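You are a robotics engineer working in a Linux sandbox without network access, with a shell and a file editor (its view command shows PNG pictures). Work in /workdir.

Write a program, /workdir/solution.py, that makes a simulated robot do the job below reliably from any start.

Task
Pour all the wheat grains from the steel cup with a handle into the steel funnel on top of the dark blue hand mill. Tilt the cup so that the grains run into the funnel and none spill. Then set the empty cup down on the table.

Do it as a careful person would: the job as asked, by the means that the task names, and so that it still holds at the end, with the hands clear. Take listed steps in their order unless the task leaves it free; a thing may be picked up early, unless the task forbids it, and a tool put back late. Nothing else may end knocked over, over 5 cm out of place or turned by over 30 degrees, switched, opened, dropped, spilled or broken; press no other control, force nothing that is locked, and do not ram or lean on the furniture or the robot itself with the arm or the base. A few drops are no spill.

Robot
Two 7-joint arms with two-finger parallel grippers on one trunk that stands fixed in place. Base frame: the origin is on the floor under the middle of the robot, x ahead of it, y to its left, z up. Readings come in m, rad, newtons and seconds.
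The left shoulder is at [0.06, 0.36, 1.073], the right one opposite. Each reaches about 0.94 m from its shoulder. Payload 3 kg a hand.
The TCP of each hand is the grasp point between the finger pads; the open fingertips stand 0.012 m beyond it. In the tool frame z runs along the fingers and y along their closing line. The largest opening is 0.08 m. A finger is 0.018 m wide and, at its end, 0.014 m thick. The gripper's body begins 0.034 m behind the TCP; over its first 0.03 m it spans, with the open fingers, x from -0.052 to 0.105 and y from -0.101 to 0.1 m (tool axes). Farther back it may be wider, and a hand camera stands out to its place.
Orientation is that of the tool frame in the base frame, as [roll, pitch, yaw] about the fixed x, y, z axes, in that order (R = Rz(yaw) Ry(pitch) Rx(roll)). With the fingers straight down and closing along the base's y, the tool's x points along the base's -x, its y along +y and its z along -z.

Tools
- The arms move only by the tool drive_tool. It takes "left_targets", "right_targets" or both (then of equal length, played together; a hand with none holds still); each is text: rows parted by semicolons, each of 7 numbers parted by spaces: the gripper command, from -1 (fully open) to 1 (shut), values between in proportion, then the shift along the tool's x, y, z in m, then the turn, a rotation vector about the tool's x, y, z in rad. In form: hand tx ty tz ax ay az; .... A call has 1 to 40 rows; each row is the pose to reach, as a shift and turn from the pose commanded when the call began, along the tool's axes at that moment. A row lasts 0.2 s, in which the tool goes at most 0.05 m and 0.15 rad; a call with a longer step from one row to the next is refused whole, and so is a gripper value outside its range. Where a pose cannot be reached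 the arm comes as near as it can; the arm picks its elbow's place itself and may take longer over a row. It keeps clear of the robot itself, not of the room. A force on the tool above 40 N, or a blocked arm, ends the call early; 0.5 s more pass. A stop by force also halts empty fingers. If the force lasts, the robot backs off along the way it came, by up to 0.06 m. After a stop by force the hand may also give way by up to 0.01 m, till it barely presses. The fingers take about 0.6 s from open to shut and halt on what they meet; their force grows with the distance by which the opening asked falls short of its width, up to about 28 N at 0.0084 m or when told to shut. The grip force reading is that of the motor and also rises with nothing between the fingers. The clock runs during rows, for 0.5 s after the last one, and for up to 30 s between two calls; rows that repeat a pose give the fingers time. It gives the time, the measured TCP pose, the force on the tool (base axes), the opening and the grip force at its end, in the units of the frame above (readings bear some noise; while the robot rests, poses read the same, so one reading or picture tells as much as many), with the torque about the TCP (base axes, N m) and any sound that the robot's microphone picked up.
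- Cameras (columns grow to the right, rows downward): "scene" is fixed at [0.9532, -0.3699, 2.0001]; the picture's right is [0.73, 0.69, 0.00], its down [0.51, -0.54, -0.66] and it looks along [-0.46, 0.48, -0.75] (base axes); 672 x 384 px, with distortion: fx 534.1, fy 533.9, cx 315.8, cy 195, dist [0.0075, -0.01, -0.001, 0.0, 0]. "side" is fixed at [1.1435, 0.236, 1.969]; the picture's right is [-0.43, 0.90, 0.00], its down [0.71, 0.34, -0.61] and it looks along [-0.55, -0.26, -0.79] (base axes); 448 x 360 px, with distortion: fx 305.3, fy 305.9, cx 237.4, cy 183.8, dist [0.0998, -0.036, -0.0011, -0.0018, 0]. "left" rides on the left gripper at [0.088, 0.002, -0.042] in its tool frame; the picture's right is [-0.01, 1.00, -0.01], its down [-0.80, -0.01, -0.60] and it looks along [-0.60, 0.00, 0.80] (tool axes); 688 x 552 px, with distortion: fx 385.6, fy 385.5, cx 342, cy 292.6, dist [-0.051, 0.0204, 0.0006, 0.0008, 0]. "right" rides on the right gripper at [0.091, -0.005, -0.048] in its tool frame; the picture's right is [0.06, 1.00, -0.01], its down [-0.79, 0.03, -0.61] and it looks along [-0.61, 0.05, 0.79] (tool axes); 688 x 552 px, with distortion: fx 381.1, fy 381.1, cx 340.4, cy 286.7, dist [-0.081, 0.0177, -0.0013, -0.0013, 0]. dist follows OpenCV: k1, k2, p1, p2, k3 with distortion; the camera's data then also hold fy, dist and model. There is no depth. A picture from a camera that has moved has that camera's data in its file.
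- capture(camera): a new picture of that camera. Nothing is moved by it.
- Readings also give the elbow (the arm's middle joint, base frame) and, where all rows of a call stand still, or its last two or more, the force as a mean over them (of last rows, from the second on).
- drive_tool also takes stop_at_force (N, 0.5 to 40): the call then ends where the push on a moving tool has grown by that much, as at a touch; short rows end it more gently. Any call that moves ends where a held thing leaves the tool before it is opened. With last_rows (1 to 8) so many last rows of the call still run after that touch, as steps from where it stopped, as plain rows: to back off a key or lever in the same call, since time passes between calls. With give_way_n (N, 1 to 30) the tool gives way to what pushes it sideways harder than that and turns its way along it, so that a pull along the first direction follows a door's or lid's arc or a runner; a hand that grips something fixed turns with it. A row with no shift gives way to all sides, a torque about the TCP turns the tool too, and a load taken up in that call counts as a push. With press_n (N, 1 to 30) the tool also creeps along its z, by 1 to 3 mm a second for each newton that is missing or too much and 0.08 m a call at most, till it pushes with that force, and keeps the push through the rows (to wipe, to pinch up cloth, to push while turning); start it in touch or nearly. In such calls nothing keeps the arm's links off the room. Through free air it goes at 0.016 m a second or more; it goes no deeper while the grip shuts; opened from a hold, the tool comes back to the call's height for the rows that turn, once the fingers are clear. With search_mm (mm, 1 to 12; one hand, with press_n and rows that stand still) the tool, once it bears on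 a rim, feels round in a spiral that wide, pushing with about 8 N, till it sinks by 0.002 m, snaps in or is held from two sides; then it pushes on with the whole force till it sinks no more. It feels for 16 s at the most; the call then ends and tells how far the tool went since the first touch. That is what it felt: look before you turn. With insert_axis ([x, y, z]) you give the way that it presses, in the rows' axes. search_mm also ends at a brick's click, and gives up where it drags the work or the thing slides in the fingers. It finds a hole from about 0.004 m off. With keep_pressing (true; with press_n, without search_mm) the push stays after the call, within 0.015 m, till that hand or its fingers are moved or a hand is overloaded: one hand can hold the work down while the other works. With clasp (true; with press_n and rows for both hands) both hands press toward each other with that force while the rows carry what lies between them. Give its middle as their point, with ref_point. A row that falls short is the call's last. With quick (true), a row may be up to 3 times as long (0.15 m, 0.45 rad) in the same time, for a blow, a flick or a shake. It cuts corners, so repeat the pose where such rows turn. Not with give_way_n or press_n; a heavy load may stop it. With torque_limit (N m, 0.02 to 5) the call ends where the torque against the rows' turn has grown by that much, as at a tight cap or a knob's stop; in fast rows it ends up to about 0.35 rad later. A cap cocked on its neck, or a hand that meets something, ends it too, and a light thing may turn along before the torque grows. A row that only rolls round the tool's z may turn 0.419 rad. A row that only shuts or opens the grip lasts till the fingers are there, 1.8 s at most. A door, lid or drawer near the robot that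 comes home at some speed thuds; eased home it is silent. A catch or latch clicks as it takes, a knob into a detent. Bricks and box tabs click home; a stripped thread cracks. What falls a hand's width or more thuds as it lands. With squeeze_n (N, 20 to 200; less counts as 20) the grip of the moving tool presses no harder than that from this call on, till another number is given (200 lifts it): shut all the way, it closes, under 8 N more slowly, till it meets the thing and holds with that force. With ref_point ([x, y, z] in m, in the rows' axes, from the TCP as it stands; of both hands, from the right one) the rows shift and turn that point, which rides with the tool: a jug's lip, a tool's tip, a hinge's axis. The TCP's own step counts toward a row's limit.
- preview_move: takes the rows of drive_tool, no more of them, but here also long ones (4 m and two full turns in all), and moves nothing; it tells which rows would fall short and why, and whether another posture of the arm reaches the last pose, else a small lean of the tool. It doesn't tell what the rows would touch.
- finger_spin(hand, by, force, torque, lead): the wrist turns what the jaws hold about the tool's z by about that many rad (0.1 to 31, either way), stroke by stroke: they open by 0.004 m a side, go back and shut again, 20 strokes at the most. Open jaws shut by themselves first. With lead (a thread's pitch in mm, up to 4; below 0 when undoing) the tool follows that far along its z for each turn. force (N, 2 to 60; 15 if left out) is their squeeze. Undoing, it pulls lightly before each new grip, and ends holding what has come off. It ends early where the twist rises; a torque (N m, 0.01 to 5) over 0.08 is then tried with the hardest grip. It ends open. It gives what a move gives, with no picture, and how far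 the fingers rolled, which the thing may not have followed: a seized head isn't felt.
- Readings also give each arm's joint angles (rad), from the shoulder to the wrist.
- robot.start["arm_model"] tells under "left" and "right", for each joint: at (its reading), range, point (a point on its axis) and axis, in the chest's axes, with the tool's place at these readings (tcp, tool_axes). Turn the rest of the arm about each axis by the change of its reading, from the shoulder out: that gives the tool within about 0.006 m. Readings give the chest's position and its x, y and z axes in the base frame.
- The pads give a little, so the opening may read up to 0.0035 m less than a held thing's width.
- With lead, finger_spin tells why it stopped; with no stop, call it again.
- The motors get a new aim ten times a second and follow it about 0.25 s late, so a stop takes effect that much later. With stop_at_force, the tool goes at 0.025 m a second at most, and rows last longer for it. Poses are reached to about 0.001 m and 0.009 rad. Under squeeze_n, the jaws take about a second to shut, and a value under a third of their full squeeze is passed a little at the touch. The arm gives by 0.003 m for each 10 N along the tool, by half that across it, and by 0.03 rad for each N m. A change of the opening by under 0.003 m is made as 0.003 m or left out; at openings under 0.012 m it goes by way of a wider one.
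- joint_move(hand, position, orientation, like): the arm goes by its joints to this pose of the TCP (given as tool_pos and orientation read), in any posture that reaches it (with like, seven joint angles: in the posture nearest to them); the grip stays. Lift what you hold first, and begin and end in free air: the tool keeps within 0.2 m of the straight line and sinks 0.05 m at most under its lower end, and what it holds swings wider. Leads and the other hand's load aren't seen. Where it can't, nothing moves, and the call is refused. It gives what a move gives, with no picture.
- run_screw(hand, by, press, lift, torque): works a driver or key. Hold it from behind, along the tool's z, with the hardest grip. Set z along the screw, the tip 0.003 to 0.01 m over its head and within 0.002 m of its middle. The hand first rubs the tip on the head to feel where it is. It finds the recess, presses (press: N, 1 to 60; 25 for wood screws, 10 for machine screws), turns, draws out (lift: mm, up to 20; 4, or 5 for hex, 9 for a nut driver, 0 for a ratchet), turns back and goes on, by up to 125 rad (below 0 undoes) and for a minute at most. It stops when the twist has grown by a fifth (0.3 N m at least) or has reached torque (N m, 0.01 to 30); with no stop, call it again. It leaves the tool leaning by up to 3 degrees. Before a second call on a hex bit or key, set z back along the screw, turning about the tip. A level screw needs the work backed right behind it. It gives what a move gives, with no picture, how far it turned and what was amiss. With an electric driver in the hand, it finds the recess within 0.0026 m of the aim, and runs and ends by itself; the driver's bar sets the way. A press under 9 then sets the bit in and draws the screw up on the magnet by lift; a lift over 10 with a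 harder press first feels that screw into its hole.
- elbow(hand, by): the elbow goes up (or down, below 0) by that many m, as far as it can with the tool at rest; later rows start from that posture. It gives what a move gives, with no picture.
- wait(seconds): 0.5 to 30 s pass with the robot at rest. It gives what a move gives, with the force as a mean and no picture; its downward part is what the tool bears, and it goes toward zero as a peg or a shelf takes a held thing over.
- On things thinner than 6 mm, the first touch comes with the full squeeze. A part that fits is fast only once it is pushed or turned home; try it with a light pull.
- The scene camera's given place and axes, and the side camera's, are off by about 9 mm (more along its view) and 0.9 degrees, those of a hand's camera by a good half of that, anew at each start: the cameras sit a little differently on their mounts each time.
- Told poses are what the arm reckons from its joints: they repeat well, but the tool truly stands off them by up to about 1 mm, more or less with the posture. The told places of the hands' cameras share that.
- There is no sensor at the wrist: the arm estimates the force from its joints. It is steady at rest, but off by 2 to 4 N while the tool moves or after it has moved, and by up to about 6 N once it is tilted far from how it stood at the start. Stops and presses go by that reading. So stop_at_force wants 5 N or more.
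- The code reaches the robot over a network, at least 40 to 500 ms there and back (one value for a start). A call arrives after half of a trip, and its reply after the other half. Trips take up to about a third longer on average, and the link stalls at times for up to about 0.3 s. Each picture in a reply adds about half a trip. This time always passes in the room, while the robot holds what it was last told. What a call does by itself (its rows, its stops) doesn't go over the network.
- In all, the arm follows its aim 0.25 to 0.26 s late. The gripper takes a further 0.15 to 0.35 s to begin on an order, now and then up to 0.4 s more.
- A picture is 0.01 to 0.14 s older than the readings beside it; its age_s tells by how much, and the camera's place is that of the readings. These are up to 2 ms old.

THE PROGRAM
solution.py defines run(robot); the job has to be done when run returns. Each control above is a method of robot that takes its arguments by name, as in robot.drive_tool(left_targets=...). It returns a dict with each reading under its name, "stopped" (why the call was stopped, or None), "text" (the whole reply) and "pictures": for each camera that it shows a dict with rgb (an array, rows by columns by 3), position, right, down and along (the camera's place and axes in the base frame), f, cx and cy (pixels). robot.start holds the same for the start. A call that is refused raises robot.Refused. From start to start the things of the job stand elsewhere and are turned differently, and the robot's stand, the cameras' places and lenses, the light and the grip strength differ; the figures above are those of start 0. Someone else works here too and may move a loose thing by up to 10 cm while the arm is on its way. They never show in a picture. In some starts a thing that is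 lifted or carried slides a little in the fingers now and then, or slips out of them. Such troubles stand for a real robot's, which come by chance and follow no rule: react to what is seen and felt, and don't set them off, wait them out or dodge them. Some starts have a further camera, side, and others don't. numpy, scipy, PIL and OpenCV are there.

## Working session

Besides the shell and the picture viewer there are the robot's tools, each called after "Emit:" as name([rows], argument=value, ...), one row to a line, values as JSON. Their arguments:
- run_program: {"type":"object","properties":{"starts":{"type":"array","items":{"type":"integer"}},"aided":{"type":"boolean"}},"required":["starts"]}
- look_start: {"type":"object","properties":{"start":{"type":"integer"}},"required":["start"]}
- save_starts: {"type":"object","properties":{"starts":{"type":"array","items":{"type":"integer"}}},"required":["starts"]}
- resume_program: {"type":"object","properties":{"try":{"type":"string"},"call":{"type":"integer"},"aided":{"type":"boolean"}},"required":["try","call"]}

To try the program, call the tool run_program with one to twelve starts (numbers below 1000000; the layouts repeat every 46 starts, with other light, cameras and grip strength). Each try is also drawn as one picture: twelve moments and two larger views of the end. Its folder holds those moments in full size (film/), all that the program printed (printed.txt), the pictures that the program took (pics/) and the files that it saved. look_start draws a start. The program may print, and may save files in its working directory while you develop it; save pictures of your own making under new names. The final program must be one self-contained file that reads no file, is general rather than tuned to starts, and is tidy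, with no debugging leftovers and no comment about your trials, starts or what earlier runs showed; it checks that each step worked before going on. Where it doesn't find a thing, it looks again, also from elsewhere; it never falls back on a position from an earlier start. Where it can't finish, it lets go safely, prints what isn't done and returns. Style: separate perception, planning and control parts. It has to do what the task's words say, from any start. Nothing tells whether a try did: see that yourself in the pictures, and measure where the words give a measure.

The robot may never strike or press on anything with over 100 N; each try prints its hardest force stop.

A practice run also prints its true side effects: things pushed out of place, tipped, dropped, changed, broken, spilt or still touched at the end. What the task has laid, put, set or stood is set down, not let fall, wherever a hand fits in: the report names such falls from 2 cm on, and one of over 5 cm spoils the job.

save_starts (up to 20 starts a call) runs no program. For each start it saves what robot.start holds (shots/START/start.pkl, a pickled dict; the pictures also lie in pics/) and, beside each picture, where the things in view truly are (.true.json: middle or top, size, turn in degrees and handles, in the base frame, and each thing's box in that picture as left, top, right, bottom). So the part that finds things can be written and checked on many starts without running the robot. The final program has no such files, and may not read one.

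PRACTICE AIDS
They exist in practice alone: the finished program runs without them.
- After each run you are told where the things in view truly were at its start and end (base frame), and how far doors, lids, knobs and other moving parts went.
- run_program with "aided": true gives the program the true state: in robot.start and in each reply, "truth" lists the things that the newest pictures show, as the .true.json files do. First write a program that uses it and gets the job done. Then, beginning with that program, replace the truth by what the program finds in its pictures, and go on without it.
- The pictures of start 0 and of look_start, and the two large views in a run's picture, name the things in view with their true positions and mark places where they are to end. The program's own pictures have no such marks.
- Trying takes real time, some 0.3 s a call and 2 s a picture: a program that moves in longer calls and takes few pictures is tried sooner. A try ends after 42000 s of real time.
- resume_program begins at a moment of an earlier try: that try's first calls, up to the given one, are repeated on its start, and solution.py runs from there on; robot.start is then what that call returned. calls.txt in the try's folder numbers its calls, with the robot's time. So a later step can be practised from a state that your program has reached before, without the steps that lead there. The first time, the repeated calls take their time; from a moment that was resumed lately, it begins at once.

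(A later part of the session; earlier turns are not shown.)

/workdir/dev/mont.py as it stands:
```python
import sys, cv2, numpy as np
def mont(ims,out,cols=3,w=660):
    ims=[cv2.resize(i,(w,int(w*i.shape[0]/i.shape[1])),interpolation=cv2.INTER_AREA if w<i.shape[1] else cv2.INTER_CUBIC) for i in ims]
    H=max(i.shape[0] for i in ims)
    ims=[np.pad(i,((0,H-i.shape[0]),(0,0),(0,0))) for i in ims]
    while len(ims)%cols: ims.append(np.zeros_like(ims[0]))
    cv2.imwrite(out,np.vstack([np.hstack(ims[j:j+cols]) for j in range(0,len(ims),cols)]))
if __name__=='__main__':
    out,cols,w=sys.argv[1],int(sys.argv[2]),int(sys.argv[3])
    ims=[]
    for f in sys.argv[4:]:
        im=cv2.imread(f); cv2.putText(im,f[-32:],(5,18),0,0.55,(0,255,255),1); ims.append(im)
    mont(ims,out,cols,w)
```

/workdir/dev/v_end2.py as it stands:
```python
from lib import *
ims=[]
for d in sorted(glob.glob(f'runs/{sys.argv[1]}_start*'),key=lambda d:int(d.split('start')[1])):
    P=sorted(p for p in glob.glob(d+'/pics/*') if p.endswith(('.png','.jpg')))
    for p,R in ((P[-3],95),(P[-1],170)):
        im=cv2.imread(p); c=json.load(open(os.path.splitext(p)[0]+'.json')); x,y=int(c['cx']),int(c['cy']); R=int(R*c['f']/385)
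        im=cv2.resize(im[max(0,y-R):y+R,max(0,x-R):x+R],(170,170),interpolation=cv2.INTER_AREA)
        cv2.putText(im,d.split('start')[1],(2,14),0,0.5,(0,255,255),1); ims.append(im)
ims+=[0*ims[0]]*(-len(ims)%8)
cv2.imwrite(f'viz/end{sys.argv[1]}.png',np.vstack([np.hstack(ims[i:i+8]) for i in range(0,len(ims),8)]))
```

Emit:
run_program(starts=[322,323,324,325,326,327,328,329,330,331,332,333])

```text
start 322: the program ran to its end; ended at 200 s after 97 calls; force stops 0; side effects: none; picture: runs/040_start322/film.png
truly, at the start (base frame, m): cup of wheat middle [0.795, 0.213, 0.907], turned -48.0 degrees; grain mill's hopper middle [0.749, -0.159, 1.182], turned 3.0 degrees
truly, at the end (base frame, m): cup of wheat middle [0.552, 0.276, 0.907], turned -59.0 degrees; grain mill's hopper middle [0.749, -0.159, 1.182], turned 3.0 degrees
truly, parts that move: grain mill crank turns from 0 (shut) to 360 (open) degrees: 0 at the start, 0 to 0 on the way, 0 at the end; burr screw turns from 0 (shut) to 90 (open) degrees: 0 at the start, 0 to 0 on the way, 0 at the end; kitchen scale tare button slides from 0 (shut) to 2 (open) mm: -0 at the start, -0 to -0 on the way, -0 at the end; grain mill crank grip turns from 0 (shut) to 360 (open) degrees: 0 at the start, 0 to 0 on the way, 0 at the end
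The wheat is in the funnel and the empty cup stands on the table.

start 323: the program ran to its end; ended at 208 s after 93 calls; force stops 0; side effects: none; picture: runs/040_start323/film.png
truly, at the start (base frame, m): cup of wheat middle [0.784, 0.361, 0.899], turned -145.0 degrees; grain mill's hopper middle [0.706, -0.183, 1.175], turned -6.0 degrees
truly, at the end (base frame, m): cup of wheat middle [0.468, -0.009, 0.899], turned -59.0 degrees; grain mill's hopper middle [0.706, -0.183, 1.175], turned -6.0 degrees
truly, parts that move: grain mill crank turns from 0 (shut) to 360 (open) degrees: 0 at the start, 0 to 0 on the way, 0 at the end; burr screw turns from 0 (shut) to 90 (open) degrees: 0 at the start, 0 to 0 on the way, 0 at the end; kitchen scale tare button slides from 0 (shut) to 2 (open) mm: -0 at the start, -0 to -0 on the way, -0 at the end; grain mill crank grip turns from 0 (shut) to 360 (open) degrees: 0 at the start, 0 to 0 on the way, 0 at the end
The wheat is in the funnel and the empty cup stands on the table.

start 324: the program ran to its end; ended at 130 s after 62 calls; force stops 0; side effects: none; picture: runs/040_start324/film.png
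truly, at the start (base frame, m): cup of wheat middle [0.619, 0.157, 0.897], turned -86.0 degrees; grain mill's hopper middle [0.67, -0.148, 1.172], turned 1.0 degrees
truly, at the end (base frame, m): cup of wheat middle [0.618, 0.156, 0.897], turned -87.0 degrees; grain mill's hopper middle [0.67, -0.148, 1.172], turned 1.0 degrees
truly, parts that move: grain mill crank turns from 0 (shut) to 360 (open) degrees: 0 at the start, 0 to 0 on the way, 0 at the end; burr screw turns from 0 (shut) to 90 (open) degrees: 0 at the start, 0 to 0 on the way, 0 at the end; kitchen scale tare button slides from 0 (shut) to 2 (open) mm: -0 at the start, -0 to -0 on the way, -0 at the end; grain mill crank grip turns from 0 (shut) to 360 (open) degrees: 0 at the start, 0 to 0 on the way, 0 at the end
The wheat is in the funnel and the empty cup stands on the table.

start 325: the program ran to its end; ended at 215 s after 90 calls; force stops 0; side effects: none; picture: runs/040_start325/film.png
truly, at the start (base frame, m): cup of wheat middle [0.683, 0.232, 0.908], turned 67.0 degrees; grain mill's hopper middle [0.753, -0.345, 1.183], turned 3.0 degrees
truly, at the end (base frame, m): cup of wheat middle [0.455, 0.189, 0.908], turned -119.0 degrees; grain mill's hopper middle [0.753, -0.345, 1.183], turned 3.0 degrees
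truly, parts that move: grain mill crank turns from 0 (shut) to 360 (open) degrees: 0 at the start, 0 to 0 on the way, 0 at the end; burr screw turns from 0 (shut) to 90 (open) degrees: 0 at the start, 0 to 0 on the way, 0 at the end; kitchen scale tare button slides from 0 (shut) to 2 (open) mm: -0 at the start, -0 to -0 on the way, -0 at the end; table right north drawer slides from 0 (shut) to 288 (open) mm: 0 at the start, 0 to 0 on the way, 0 at the end; grain mill crank grip turns from 0 (shut) to 360 (open) degrees: 0 at the start, 0 to 0 on the way, 0 at the end
The wheat is in the funnel and the empty cup stands on the table.

start 326: the program ran to its end; ended at 175 s after 90 calls; force stops 0; side effects: none; picture: runs/040_start326/film.png
truly, at the start (base frame, m): cup of wheat middle [0.775, 0.228, 0.893], turned -15.0 degrees; grain mill's hopper middle [0.61, -0.265, 1.168], turned -41.0 degrees
truly, at the end (base frame, m): cup of wheat middle [0.456, -0.095, 0.893], turned 0.0 degrees; grain mill's hopper middle [0.61, -0.265, 1.168], turned -41.0 degrees
truly, parts that move: grain mill crank turns from 0 (shut) to 360 (open) degrees: 0 at the start, 0 to 0 on the way, 0 at the end; burr screw turns from 0 (shut) to 90 (open) degrees: 0 at the start, 0 to 0 on the way, 0 at the end; kitchen scale tare button slides from 0 (shut) to 2 (open) mm: -0 at the start, -0 to -0 on the way, -0 at the end; grain mill crank grip turns from 0 (shut) to 360 (open) degrees: 0 at the start, 0 to 0 on the way, 0 at the end; table left south drawer slides from 0 (shut) to 288 (open) mm: 0 at the start, 0 to 0 on the way, 0 at the end
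The wheat is in the funnel and the empty cup stands on the table.

start 327: the program ran to its end; ended at 319 s after 163 calls; force stops 0; side effects: none; picture: runs/040_start327/film.png
truly, at the start (base frame, m): cup of wheat middle [0.704, 0.084, 0.904], turned -44.0 degrees; grain mill's hopper middle [0.735, -0.132, 1.179], turned 1.0 degrees
truly, at the end (base frame, m): cup of wheat middle [0.497, 0.333, 0.904], turned -27.0 degrees; grain mill's hopper middle [0.735, -0.132, 1.179], turned 1.0 degrees
truly, parts that move: grain mill crank turns from 0 (shut) to 360 (open) degrees: 0 at the start, 0 to 0 on the way, 0 at the end; burr screw turns from 0 (shut) to 90 (open) degrees: 0 at the start, 0 to 0 on the way, 0 at the end; grain mill crank grip turns from 0 (shut) to 360 (open) degrees: 0 at the start, 0 to 0 on the way, 0 at the end; kitchen scale tare button slides from 0 (shut) to 2 (open) mm: -0 at the start, -0 to -0 on the way, -0 at the end; table left south drawer slides from 0 (shut) to 288 (open) mm: 0 at the start, 0 to 0 on the way, 0 at the end; table right north drawer slides from 0 (shut) to 288 (open) mm: 0 at the start, 0 to 0 on the way, 0 at the end
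Gripping anew, because the cup has slid toward the fingertips.
Gripping anew, because the cup has slid toward the fingertips.
The wheat is in the funnel and the empty cup stands on the table.

start 328: the program ran to its end; ended at 271 s after 127 calls; force stops 0; side effects: none; picture: runs/040_start328/film.png
truly, at the start (base frame, m): cup of wheat middle [0.864, 0.299, 0.899], turned -62.0 degrees; grain mill's hopper middle [0.717, -0.139, 1.174], turned 5.0 degrees
truly, at the end (base frame, m): cup of wheat middle [0.665, 0.097, 0.899], turned -88.0 degrees; grain mill's hopper middle [0.717, -0.139, 1.174], turned 5.0 degrees
truly, parts that move: grain mill crank turns from 0 (shut) to 360 (open) degrees: 0 at the start, 0 to 0 on the way, 0 at the end; burr screw turns from 0 (shut) to 90 (open) degrees: 0 at the start, 0 to 0 on the way, 0 at the end; kitchen scale tare button slides from 0 (shut) to 2 (open) mm: -0 at the start, -0 to -0 on the way, -0 at the end; grain mill crank grip turns from 0 (shut) to 360 (open) degrees: 0 at the start, 0 to 0 on the way, 0 at the end
Gripping anew, because the cup has slid toward the fingertips.
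The wheat is in the funnel and the empty cup stands on the table.

start 329: the program ran to its end; ended at 231 s after 122 calls; force stops 0; side effects: none; picture: runs/040_start329/film.png
truly, at the start (base frame, m): cup of wheat middle [0.793, 0.36, 0.911], turned -66.0 degrees; grain mill's hopper middle [0.715, -0.257, 1.186], turned -5.0 degrees
truly, at the end (base frame, m): cup of wheat middle [0.628, -0.069, 0.911], turned -118.0 degrees; grain mill's hopper middle [0.715, -0.257, 1.186], turned -5.0 degrees
truly, parts that move: grain mill crank turns from 0 (shut) to 360 (open) degrees: 0 at the start, 0 to 0 on the way, 0 at the end; burr screw turns from 0 (shut) to 90 (open) degrees: 0 at the start, 0 to 0 on the way, 0 at the end; kitchen scale tare button slides from 0 (shut) to 2 (open) mm: -0 at the start, -0 to -0 on the way, -0 at the end; grain mill crank grip turns from 0 (shut) to 360 (open) degrees: 0 at the start, 0 to 0 on the way, 0 at the end
Gripping anew, because the cup has slid toward the fingertips.
The wheat is in the funnel and the empty cup stands on the table.

start 330: the program ran to its end; ended at 223 s after 106 calls; force stops 0; side effects: none; picture: runs/040_start330/film.png
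truly, at the start (base frame, m): cup of wheat middle [0.675, 0.248, 0.899], turned 76.0 degrees; grain mill's hopper middle [0.667, -0.213, 1.174], turned 5.0 degrees
truly, at the end (base frame, m): cup of wheat middle [0.384, 0.279, 0.899], turned 72.0 degrees; grain mill's hopper middle [0.667, -0.213, 1.174], turned 5.0 degrees
truly, parts that move: burr screw turns from 0 (shut) to 90 (open) degrees: 0 at the start, 0 to 0 on the way, 0 at the end; grain mill crank turns from 0 (shut) to 360 (open) degrees: 0 at the start, 0 to 0 on the way, 0 at the end; kitchen scale tare button slides from 0 (shut) to 2 (open) mm: -0 at the start, -0 to -0 on the way, -0 at the end; grain mill crank grip turns from 0 (shut) to 360 (open) degrees: 0 at the start, 0 to 0 on the way, 0 at the end
While setting the cup down: the cup has slipped out of the fingers.
Gripping anew, because the cup has slid toward the fingertips.
The wheat is in the funnel and the empty cup stands on the table.

start 331: the program ran to its end; ended at 247 s after 129 calls; force stops 0; side effects: none; picture: runs/040_start331/film.png
truly, at the start (base frame, m): cup of wheat middle [0.694, 0.121, 0.893], turned 9.0 degrees; grain mill's hopper middle [0.666, -0.1, 1.168], turned 5.0 degrees
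truly, at the end (base frame, m): cup of wheat middle [0.459, 0.298, 0.893], turned -30.0 degrees; grain mill's hopper middle [0.666, -0.1, 1.168], turned 5.0 degrees
truly, parts that move: grain mill crank turns from 0 (shut) to 360 (open) degrees: 0 at the start, 0 to 0 on the way, 0 at the end; burr screw turns from 0 (shut) to 90 (open) degrees: 0 at the start, 0 to 0 on the way, 0 at the end; kitchen scale tare button slides from 0 (shut) to 2 (open) mm: -0 at the start, -0 to -0 on the way, -0 at the end; grain mill crank grip turns from 0 (shut) to 360 (open) degrees: 0 at the start, 0 to 0 on the way, 0 at the end; table left south drawer slides from 0 (shut) to 288 (open) mm: 0 at the start, 0 to 0 on the way, 0 at the end; table right north drawer slides from 0 (shut) to 288 (open) mm: 0 at the start, 0 to 0 on the way, 0 at the end
Gripping anew, because the cup has slid toward the fingertips.
The wheat is in the funnel and the empty cup stands on the table.

start 332: the program ran to its end; ended at 206 s after 98 calls; force stops 0; side effects: none; picture: runs/040_start332/film.png
truly, at the start (base frame, m): cup of wheat middle [0.819, -0.043, 0.901], turned -175.0 degrees; grain mill's hopper middle [0.691, -0.177, 1.176], turned -6.0 degrees
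truly, at the end (base frame, m): cup of wheat middle [0.521, 0.292, 0.901], turned -32.0 degrees; grain mill's hopper middle [0.691, -0.177, 1.176], turned -6.0 degrees
truly, parts that move: grain mill crank turns from 0 (shut) to 360 (open) degrees: 0 at the start, 0 to 0 on the way, 0 at the end; burr screw turns from 0 (shut) to 90 (open) degrees: 0 at the start, 0 to 0 on the way, 0 at the end; kitchen scale tare button slides from 0 (shut) to 2 (open) mm: -0 at the start, -0 to -0 on the way, -0 at the end; grain mill crank grip turns from 0 (shut) to 360 (open) degrees: 0 at the start, 0 to 0 on the way, 0 at the end; table left south drawer slides from 0 (shut) to 288 (open) mm: 0 at the start, 0 to 0 on the way, 0 at the end
The wheat is in the funnel and the empty cup stands on the table.

start 333: the program ran to its end; ended at 137 s after 61 calls; force stops 0; side effects: none; picture: runs/040_start333/film.png
truly, at the start (base frame, m): cup of wheat middle [0.372, 0.157, 0.902], turned -156.0 degrees; grain mill's hopper middle [0.661, -0.249, 1.177], turned 4.0 degrees
truly, at the end (base frame, m): cup of wheat middle [0.371, 0.158, 0.902], turned -155.0 degrees; grain mill's hopper middle [0.661, -0.249, 1.177], turned 4.0 degrees
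truly, parts that move: grain mill crank turns from 0 (shut) to 360 (open) degrees: 0 at the start, 0 to 0 on the way, 0 at the end; burr screw turns from 0 (shut) to 90 (open) degrees: 0 at the start, 0 to 0 on the way, 0 at the end; kitchen scale tare button slides from 0 (shut) to 2 (open) mm: -0 at the start, -0 to -0 on the way, -0 at the end; grain mill crank grip turns from 0 (shut) to 360 (open) degrees: 0 at the start, 0 to 0 on the way, 0 at the end
The wheat is in the funnel and the empty cup stands on the table.
```

```bash
cd /workdir; dev/py dev/v_end2.py 040
```

```text
(no output)
```

View /workdir/viz/end040.png

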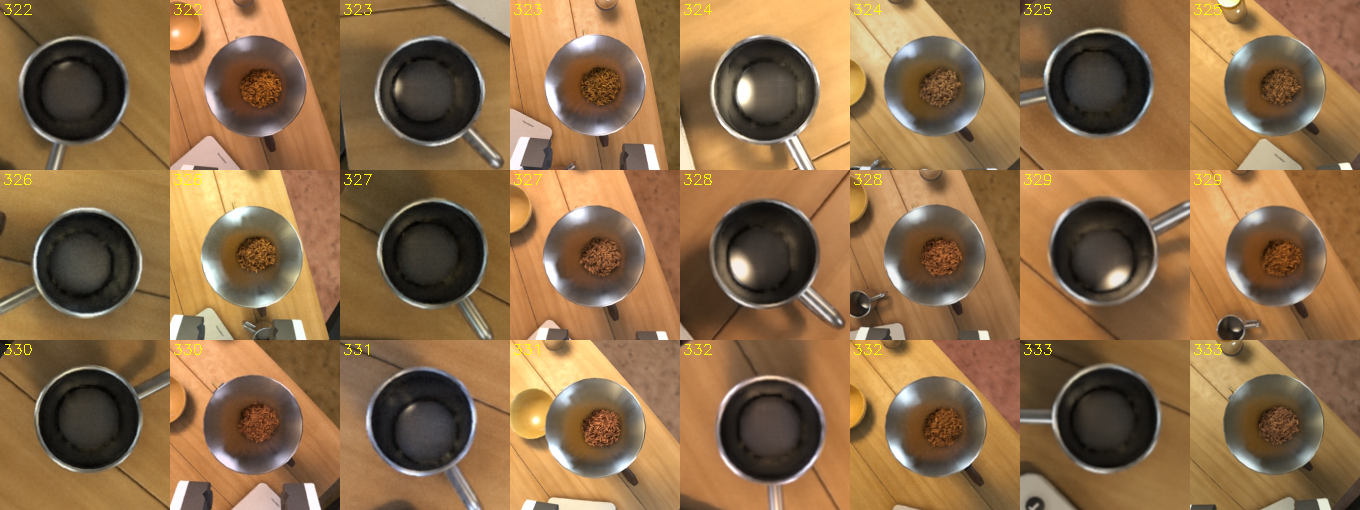

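View /workdir/runs/040_start330/film.png

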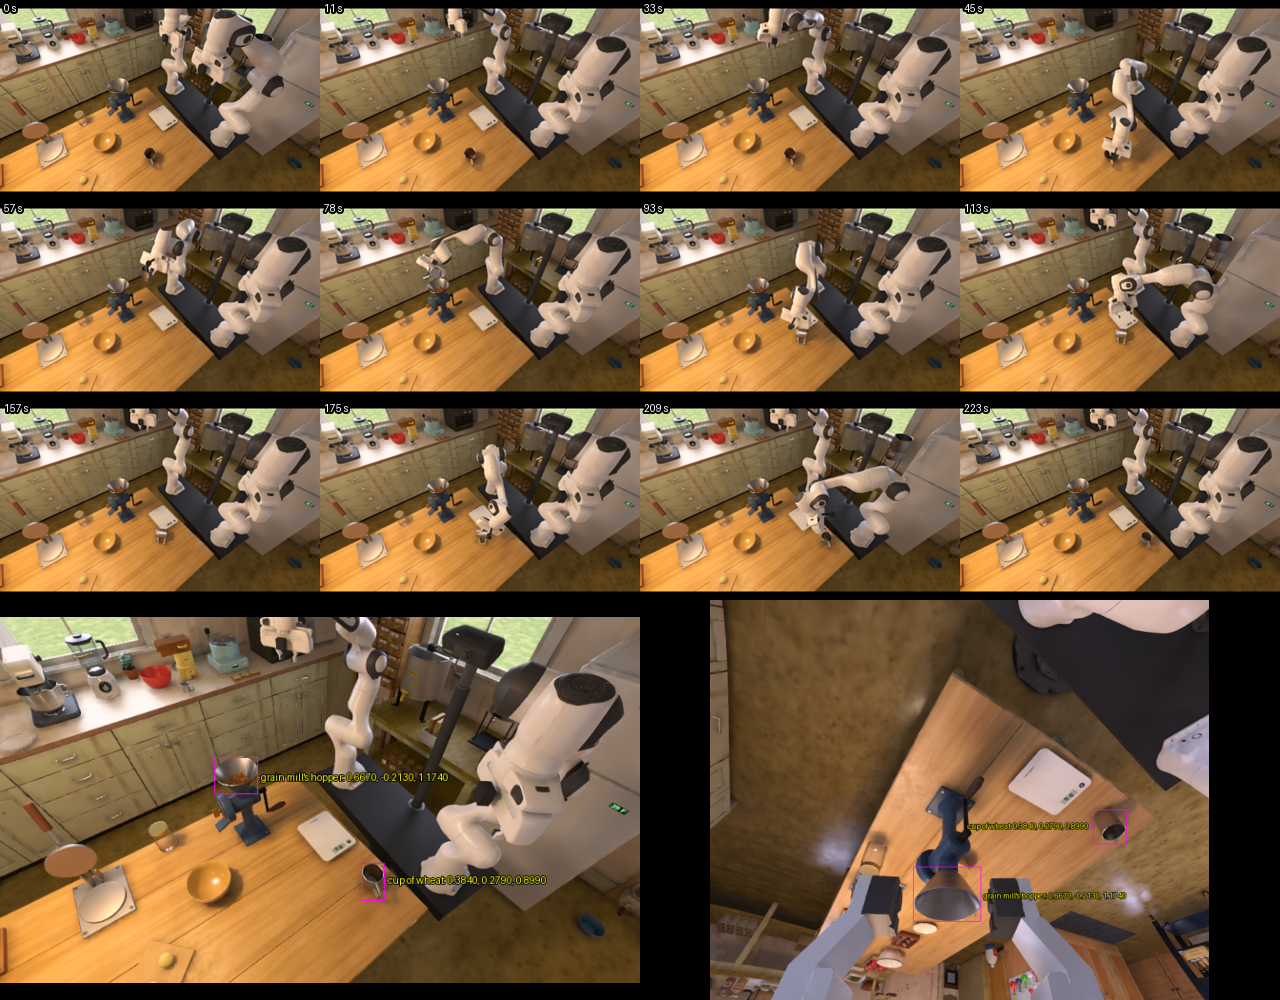

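Emit:
run_program(starts=[334,335,336,337,338,339,340,341,342,343,344,345])

```text
start 334: the program ran to its end; ended at 197 s after 93 calls; force stops 0; side effects: none; picture: runs/041_start334/film.png
truly, at the start (base frame, m): cup of wheat middle [0.657, 0.144, 0.907], turned 118.0 degrees; grain mill's hopper middle [0.651, -0.207, 1.182], turned -6.0 degrees
truly, at the end (base frame, m): cup of wheat middle [0.46, 0.203, 0.907], turned -60.0 degrees; grain mill's hopper middle [0.651, -0.207, 1.182], turned -6.0 degrees
truly, parts that move: burr screw turns from 0 (shut) to 90 (open) degrees: 0 at the start, 0 to 0 on the way, 0 at the end; grain mill crank turns from 0 (shut) to 360 (open) degrees: 0 at the start, 0 to 0 on the way, 0 at the end; kitchen scale tare button slides from 0 (shut) to 2 (open) mm: -0 at the start, -0 to -0 on the way, -0 at the end; grain mill crank grip turns from 0 (shut) to 360 (open) degrees: 0 at the start, 0 to 0 on the way, 0 at the end
The wheat is in the funnel and the empty cup stands on the table.

start 335: the program ran to its end; ended at 179 s after 88 calls; force stops 0; side effects: none; picture: runs/041_start335/film.png
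truly, at the start (base frame, m): cup of wheat middle [0.75, 0.215, 0.899], turned 120.0 degrees; grain mill's hopper middle [0.728, -0.211, 1.174], turned 3.0 degrees
truly, at the end (base frame, m): cup of wheat middle [0.436, 0.189, 0.899], turned -120.0 degrees; grain mill's hopper middle [0.728, -0.211, 1.174], turned 3.0 degrees
truly, parts that move: grain mill crank turns from 0 (shut) to 360 (open) degrees: 0 at the start, 0 to 0 on the way, 0 at the end; burr screw turns from 0 (shut) to 90 (open) degrees: 0 at the start, 0 to 0 on the way, 0 at the end; kitchen scale tare button slides from 0 (shut) to 2 (open) mm: -0 at the start, -0 to -0 on the way, -0 at the end; grain mill crank grip turns from 0 (shut) to 360 (open) degrees: 0 at the start, 0 to 0 on the way, 0 at the end; table right north drawer slides from 0 (shut) to 288 (open) mm: 0 at the start, 0 to 0 on the way, 0 at the end
The wheat is in the funnel and the empty cup stands on the table.

start 336: the program ran to its end; ended at 310 s after 163 calls; force stops 0; side effects: none; picture: runs/041_start336/film.png
truly, at the start (base frame, m): cup of wheat middle [0.519, 0.458, 0.893], turned 130.0 degrees; grain mill's hopper middle [0.673, -0.18, 1.168], turned -4.0 degrees
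truly, at the end (base frame, m): cup of wheat middle [0.483, 0.287, 0.893], turned -30.0 degrees; grain mill's hopper middle [0.673, -0.18, 1.168], turned -4.0 degrees
truly, parts that move: grain mill crank turns from 0 (shut) to 360 (open) degrees: 0 at the start, 0 to 0 on the way, 0 at the end; burr screw turns from 0 (shut) to 90 (open) degrees: 0 at the start, 0 to 0 on the way, 0 at the end; kitchen scale tare button slides from 0 (shut) to 2 (open) mm: -0 at the start, -0 to -0 on the way, -0 at the end; grain mill crank grip turns from 0 (shut) to 360 (open) degrees: 0 at the start, 0 to 0 on the way, 0 at the end
Gripping anew, because the cup has slid toward the fingertips.
Gripping anew, because the cup has slid toward the fingertips.
The wheat is in the funnel and the empty cup stands on the table.

start 337: the program ran to its end; ended at 276 s after 123 calls; force stops 0; side effects: none; picture: runs/041_start337/film.png
truly, at the start (base frame, m): cup of wheat middle [0.489, 0.533, 0.902], turned 52.0 degrees; grain mill's hopper middle [0.7, -0.087, 1.177], turned 3.0 degrees; grain mill crank middle [0.614, -0.091, 1.027], turned to 0.0 degrees (shut 0.0, open 360.0); burr screw middle [0.813, -0.082, 1.069], turned to 0.0 degrees (shut 0.0, open 90.0)
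truly, at the end (base frame, m): cup of wheat middle [0.421, 0.435, 0.902], turned -105.0 degrees; grain mill's hopper middle [0.7, -0.087, 1.177], turned 3.0 degrees
truly, parts that move: grain mill crank turns from 0 (shut) to 360 (open) degrees: 0 at the start, 0 to 0 on the way, 0 at the end; burr screw turns from 0 (shut) to 90 (open) degrees: 0 at the start, 0 to 0 on the way, 0 at the end; kitchen scale tare button slides from 0 (shut) to 2 (open) mm: -0 at the start, -0 to -0 on the way, -0 at the end; grain mill crank grip turns from 0 (shut) to 360 (open) degrees: 0 at the start, 0 to 0 on the way, 0 at the end; table left south drawer slides from 0 (shut) to 288 (open) mm: 0 at the start, 0 to 0 on the way, 0 at the end
While setting the cup down: the cup has slipped out of the fingers.
Gripping anew, because the cup has slid toward the fingertips.
The wheat is in the funnel and the empty cup stands on the table.

start 338: the program ran to its end; ended at 187 s after 92 calls; force stops 0; side effects: none; picture: runs/041_start338/film.png
truly, at the start (base frame, m): cup of wheat middle [0.597, 0.386, 0.895], turned -97.0 degrees; grain mill's hopper middle [0.643, -0.243, 1.17], turned -4.0 degrees
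truly, at the end (base frame, m): cup of wheat middle [0.442, 0.258, 0.895], turned -31.0 degrees; grain mill's hopper middle [0.643, -0.243, 1.17], turned -4.0 degrees
truly, parts that move: grain mill crank turns from 0 (shut) to 360 (open) degrees: 0 at the start, 0 to 0 on the way, 0 at the end; burr screw turns from 0 (shut) to 90 (open) degrees: 0 at the start, 0 to 0 on the way, 0 at the end; kitchen scale tare button slides from 0 (shut) to 2 (open) mm: -0 at the start, -0 to -0 on the way, -0 at the end; grain mill crank grip turns from 0 (shut) to 360 (open) degrees: 0 at the start, 0 to 0 on the way, 0 at the end
The wheat is in the funnel and the empty cup stands on the table.

start 339: the program ran to its end; ended at 182 s after 98 calls; force stops 0; side effects: none; picture: runs/041_start339/film.png
truly, at the start (base frame, m): cup of wheat middle [0.818, -0.056, 0.905], turned -65.0 degrees; grain mill's hopper middle [0.637, -0.264, 1.18], turned -6.0 degrees
truly, at the end (base frame, m): cup of wheat middle [0.634, 0.027, 0.905], turned -59.0 degrees; grain mill's hopper middle [0.637, -0.264, 1.18], turned -6.0 degrees
truly, parts that move: grain mill crank turns from 0 (shut) to 360 (open) degrees: 0 at the start, 0 to 0 on the way, 0 at the end; burr screw turns from 0 (shut) to 90 (open) degrees: 0 at the start, 0 to 0 on the way, 0 at the end; grain mill crank grip turns from 0 (shut) to 360 (open) degrees: 0 at the start, 0 to 0 on the way, 0 at the end; kitchen scale tare button slides from 0 (shut) to 2 (open) mm: -0 at the start, -0 to -0 on the way, -0 at the end
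The wheat is in the funnel and the empty cup stands on the table.

start 340: the program ran to its end; ended at 166 s after 86 calls; force stops 0; side effects: none; picture: runs/041_start340/film.png
truly, at the start (base frame, m): cup of wheat middle [0.728, 0.267, 0.894], turned 126.0 degrees; grain mill's hopper middle [0.693, -0.185, 1.169], turned -2.0 degrees
truly, at the end (base frame, m): cup of wheat middle [0.411, 0.012, 0.894], turned 120.0 degrees; grain mill's hopper middle [0.693, -0.185, 1.169], turned -2.0 degrees
truly, parts that move: grain mill crank turns from 0 (shut) to 360 (open) degrees: 0 at the start, 0 to 0 on the way, 0 at the end; burr screw turns from 0 (shut) to 90 (open) degrees: 0 at the start, 0 to 0 on the way, 0 at the end; kitchen scale tare button slides from 0 (shut) to 2 (open) mm: -0 at the start, -0 to -0 on the way, -0 at the end; grain mill crank grip turns from 0 (shut) to 360 (open) degrees: 0 at the start, 0 to 0 on the way, 0 at the end; table right north drawer slides from 0 (shut) to 288 (open) mm: 0 at the start, 0 to 0 on the way, 0 at the end
The wheat is in the funnel and the empty cup stands on the table.

start 341: the program ran to its end; ended at 287 s after 116 calls; force stops 0; side effects: none; picture: runs/041_start341/film.png
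truly, at the start (base frame, m): cup of wheat middle [0.606, 0.301, 0.902], turned 153.0 degrees; grain mill's hopper middle [0.664, -0.155, 1.177], turned -4.0 degrees
truly, at the end (base frame, m): cup of wheat middle [0.457, 0.279, 0.902], turned -59.0 degrees; grain mill's hopper middle [0.664, -0.155, 1.177], turned -4.0 degrees
truly, parts that move: grain mill crank turns from 0 (shut) to 360 (open) degrees: 0 at the start, 0 to 0 on the way, 0 at the end; burr screw turns from 0 (shut) to 90 (open) degrees: 0 at the start, 0 to 0 on the way, 0 at the end; kitchen scale tare button slides from 0 (shut) to 2 (open) mm: -0 at the start, -0 to -0 on the way, -0 at the end; grain mill crank grip turns from 0 (shut) to 360 (open) degrees: 0 at the start, 0 to 0 on the way, 0 at the end; table right north drawer slides from 0 (shut) to 288 (open) mm: 0 at the start, 0 to 0 on the way, 0 at the end
Gripping anew, because the cup has slid toward the fingertips.
The wheat is in the funnel and the empty cup stands on the table.

start 342: the program ran to its end; ended at 197 s after 97 calls; force stops 0; side effects: none; picture: runs/041_start342/film.png
truly, at the start (base frame, m): cup of wheat middle [0.77, 0.167, 0.901], turned -92.0 degrees; grain mill's hopper middle [0.733, -0.075, 1.176], turned 3.0 degrees
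truly, at the end (base frame, m): cup of wheat middle [0.643, 0.097, 0.901], turned -89.0 degrees; grain mill's hopper middle [0.733, -0.075, 1.176], turned 3.0 degrees
truly, parts that move: grain mill crank turns from 0 (shut) to 360 (open) degrees: 0 at the start, 0 to 0 on the way, 0 at the end; burr screw turns from 0 (shut) to 90 (open) degrees: 0 at the start, 0 to 0 on the way, 0 at the end; grain mill crank grip turns from 0 (shut) to 360 (open) degrees: 0 at the start, 0 to 0 on the way, 0 at the end; kitchen scale tare button slides from 0 (shut) to 2 (open) mm: -0 at the start, -0 to -0 on the way, -0 at the end; table left south drawer slides from 0 (shut) to 288 (open) mm: 0 at the start, 0 to 0 on the way, 0 at the end
The wheat is in the funnel and the empty cup stands on the table.

start 343: the program ran to its end; ended at 199 s after 89 calls; force stops 0; side effects: none; picture: runs/041_start343/film.png
truly, at the start (base frame, m): cup of wheat middle [0.692, 0.379, 0.907], turned 115.0 degrees; grain mill's hopper middle [0.677, -0.178, 1.182], turned 0.0 degrees
truly, at the end (base frame, m): cup of wheat middle [0.405, 0.292, 0.907], turned 88.0 degrees; grain mill's hopper middle [0.677, -0.178, 1.182], turned 0.0 degrees
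truly, parts that move: grain mill crank turns from 0 (shut) to 360 (open) degrees: 0 at the start, 0 to 0 on the way, 0 at the end; burr screw turns from 0 (shut) to 90 (open) degrees: 0 at the start, 0 to 0 on the way, 0 at the end; kitchen scale tare button slides from 0 (shut) to 2 (open) mm: -0 at the start, -0 to -0 on the way, -0 at the end; grain mill crank grip turns from 0 (shut) to 360 (open) degrees: 0 at the start, 0 to 0 on the way, 0 at the end
The wheat is in the funnel and the empty cup stands on the table.

start 344: the program ran to its end; ended at 206 s after 93 calls; force stops 0; side effects: none; picture: runs/041_start344/film.png
truly, at the start (base frame, m): cup of wheat middle [0.545, 0.347, 0.899], turned 81.0 degrees; grain mill's hopper middle [0.73, -0.154, 1.175], turned 0.0 degrees
truly, at the end (base frame, m): cup of wheat middle [0.483, -0.09, 0.899], turned -61.0 degrees; grain mill's hopper middle [0.73, -0.154, 1.175], turned 0.0 degrees
truly, parts that move: grain mill crank turns from 0 (shut) to 360 (open) degrees: 0 at the start, 0 to 0 on the way, 0 at the end; burr screw turns from 0 (shut) to 90 (open) degrees: 0 at the start, 0 to 0 on the way, 0 at the end; kitchen scale tare button slides from 0 (shut) to 2 (open) mm: -0 at the start, -0 to -0 on the way, -0 at the end; grain mill crank grip turns from 0 (shut) to 360 (open) degrees: 0 at the start, 0 to 0 on the way, 0 at the end
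The wheat is in the funnel and the empty cup stands on the table.

start 345: the program ran to its end; ended at 348 s after 154 calls; force stops 0; side effects: wheat cup tipped; picture: runs/041_start345/film.png
truly, at the start (base frame, m): cup of wheat middle [0.748, 0.383, 0.896], turned -37.0 degrees; grain mill's hopper middle [0.711, -0.083, 1.171], turned 4.0 degrees
truly, at the end (base frame, m): cup of wheat middle [0.579, -0.032, 0.881], turned -124.0 degrees; grain mill's hopper middle [0.711, -0.083, 1.171], turned 4.0 degrees
truly, parts that move: grain mill crank turns from 0 (shut) to 360 (open) degrees: 0 at the start, 0 to 1.4 on the way, 1.4 at the end; burr screw turns from 0 (shut) to 90 (open) degrees: 0 at the start, 0 to 0 on the way, 0 at the end; kitchen scale tare button slides from 0 (shut) to 2 (open) mm: -0 at the start, -0 to -0 on the way, -0 at the end; grain mill crank grip turns from 0 (shut) to 360 (open) degrees: 0 at the start, 0 to 5.1 on the way, 5.1 at the end; table left south drawer slides from 0 (shut) to 288 (open) mm: 0 at the start, 0 to 0 on the way, 0 at the end
Gripping anew, because the cup has slid toward the fingertips.
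Looking again, because the right hand did not get through (stopped in row 26 (right hand): the held thing left the tool; the commanded pose is now the measured one).
Looking again, because neither hand can get at the cup.
Looking again, because neither hand can get at the cup.
Not done: neither hand can get at the cup. The cup has been poured.
```

View /workdir/runs/041_start345/film.png

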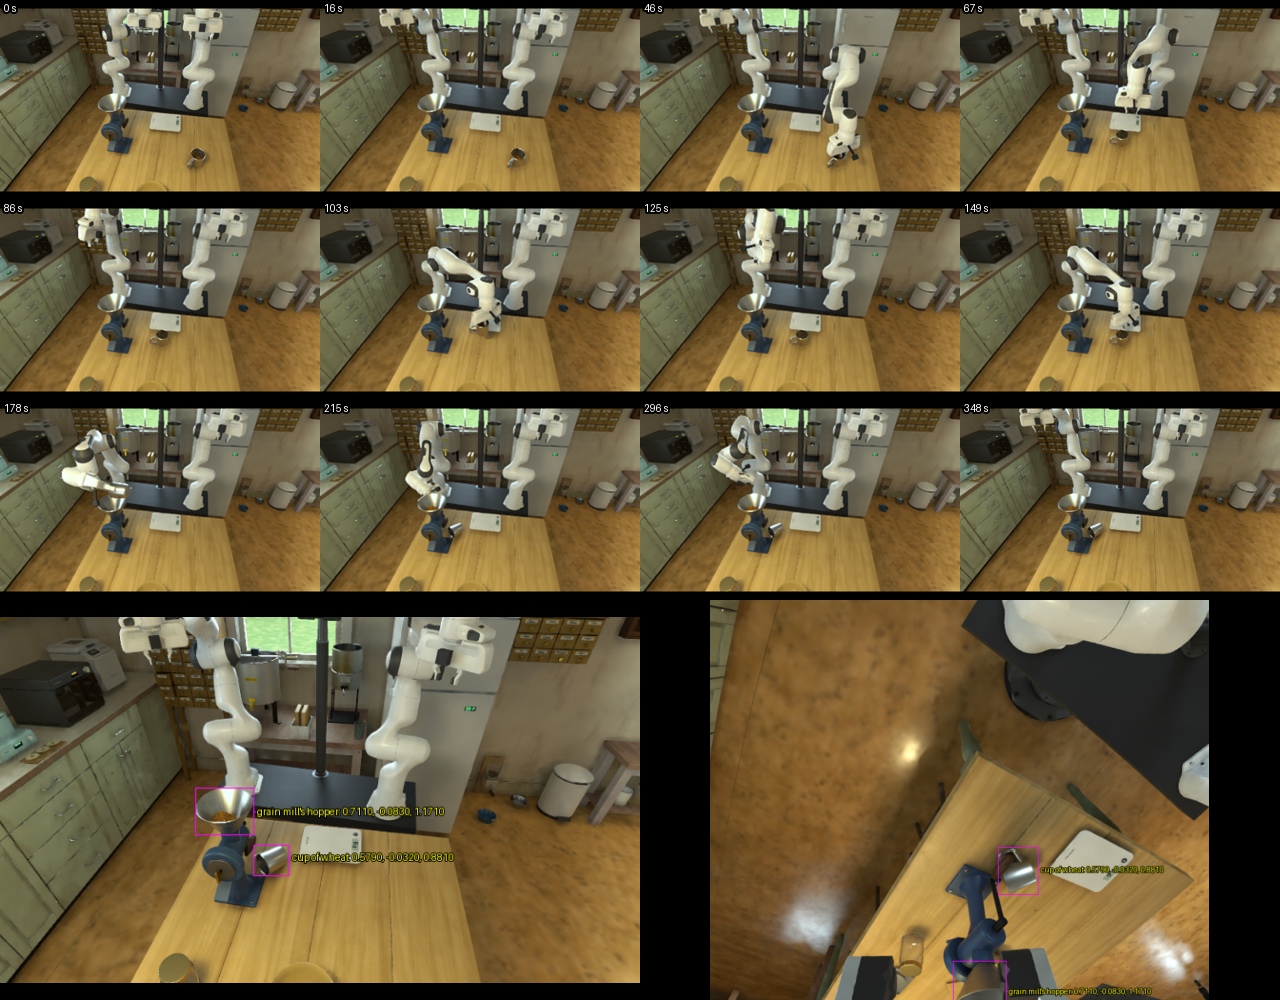

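```bash
cd /workdir; dev/py dev/v_end2.py 041; cut -c1-150 runs/041_start345/calls.txt | sed -n 85,125p; ls runs/041_start345/pics | tail -40; cat dev/lib.py; cat dev/t_resc3.py
```

```text
85 148.8 s drive_tool
86 148.9 s capture
87 152.6 s drive_tool
88 154.2 s drive_tool
89 154.4 s capture
90 157.4 s drive_tool
91 157.5 s capture
92 163.4 s drive_tool
93 163.5 s capture
94 168.0 s drive_tool
95 168.1 s capture
96 172.3 s drive_tool
97 172.4 s capture
98 178.1 s drive_tool
99 178.2 s capture
100 183.7 s drive_tool
101 186.3 s wait
102 186.4 s capture
103 192.5 s drive_tool
104 194.1 s drive_tool
105 196.4 s joint_move
106 198.6 s joint_move
107 198.7 s capture
108 198.8 s capture
109 201.7 s joint_move
110 203.5 s joint_move
111 203.6 s capture
112 205.0 s joint_move
113 205.1 s capture
114 208.3 s joint_move
115 208.4 s capture
116 210.5 s joint_move
117 210.6 s capture
118 212.8 s joint_move
119 215.2 s joint_move
120 215.3 s capture
121 247.3 s joint_move
122 249.3 s joint_move
123 249.4 s capture
124 249.6 s capture
125 251.7 s joint_move
133_right.json
133_right.png
137_right.json
137_right.png
139_right.json
139_right.png
141_right.json
141_right.png
143_right.json
143_right.png
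147_right.json
147_right.png
151_left.json
151_left.png
152_right.json
152_right.png
155_right.json
155_right.png
157_right.json
157_right.png
159_right.json
159_right.png
161_right.json
161_right.png
165_right.json
165_right.png
169_left.json
169_left.png
170_right.json
170_right.png
173_right.json
173_right.png
175_right.json
175_right.png
177_right.json
177_right.png
179_right.json
179_right.png
183_right.json
183_right.png
import sys,json,pickle,glob,time,os
sys.path.insert(0,'/workdir/dev')
from mont import mont
for f in sorted(glob.glob('/workdir/src/[a-d]_*.py')): exec(compile(open(f).read(),f,'exec'))
def cup_true(t):
    y=np.radians(t['yaw']); c=np.array(t['centre'])
    return shift(c[0]-0.0235*np.cos(y),c[1]-0.0235*np.sin(y),t['foot_top_z'][1])@turn('z',y)
def shot(i):
    s=pickle.load(open(f'/workdir/shots/{i}/start.pkl','rb'))
    T={t['name']:t for t in json.load(open(f'/workdir/shots/{i}/pics/000_left.true.json'))['things']}
    h=T["grain mill's hopper"]
    return s,cup_true(T['cup of wheat']),shift(*h['centre'][:2],h['foot_top_z'][1])@turn('z',h['yaw']*DEG)

def start_views(s):
    return {n:(HandCamera(s,n).view(p,0.08) if n in HANDS else View(p)) for n,p in s['pictures'].items()}
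def bgr(v): return np.ascontiguousarray(v.rgb[:,:,::-1].astype(np.uint8))
def dots(im,v,P,col,k=1,r=1):
    for u in v.pixels(np.asarray(P).reshape(-1,3)): cv2.circle(im,(int((u[0]+.5)*k),int((u[1]+.5)*k)),r,col,-1)
def loadpic(png):
    c=json.load(open(png[:-4]+'.json')); c['rgb']=cv2.imread(png)[:,:,::-1].copy(); return c
def unpack(a):
    if isinstance(a,tuple) and isinstance(a[0],str) and a[0]=='view':
        v=View.__new__(View); v.__dict__.update(a[1]); v.rgb=cv2.imdecode(v.rgb,1).astype(np.float32); v.hidden=cv2.imdecode(v.hidden,0); return v
    if isinstance(a,str): return {'CUP':CUP_RIM,'FUNNEL':FUNNEL_RIM}[a]
    if isinstance(a,list): return [unpack(x) for x in a]
    return a
def rec(f):
    n,a,r,t=pickle.load(open(f,'rb')); g=lambda k:next((x for x in t or [] if k in x['name']),None)
    return [unpack(x) for x in a],r,g('wheat'),g('hopper')
from lib import *
for r in sys.argv[1:]:
    d=f'runs/{r}'; s,_,_=shot(int(r.split('start')[1])%46); arms=[Arm(s,n) for n in HANDS]
    a=rec(sorted(glob.glob(d+'/rec/*bare*'))[-1])[0]; mill=a[1]; table=bare_table(*a)
    cup=[c for c in (rec(f)[1] for f in sorted(glob.glob(d+'/rec/*fallen*'))) if c is not None][-1 if r[:3]=='028' else 0]
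    t=time.time(); p=plan_rescue(arms,cup,mill,table)
    print(r,'in mill frame',(inv(mill)@cup)[:2,3].round(3),'mouth toward %d'%(bearing(cup[:3,2])/DEG),[len(picks(a,cup,mill)) for a in arms],p and (p.arm.name,round(p.ease,2),round(p.cost,2),p.spot[:3,3].round(2),round(tilt_of(p.spot)/DEG)),'%.1fs'%(time.time()-t))
```

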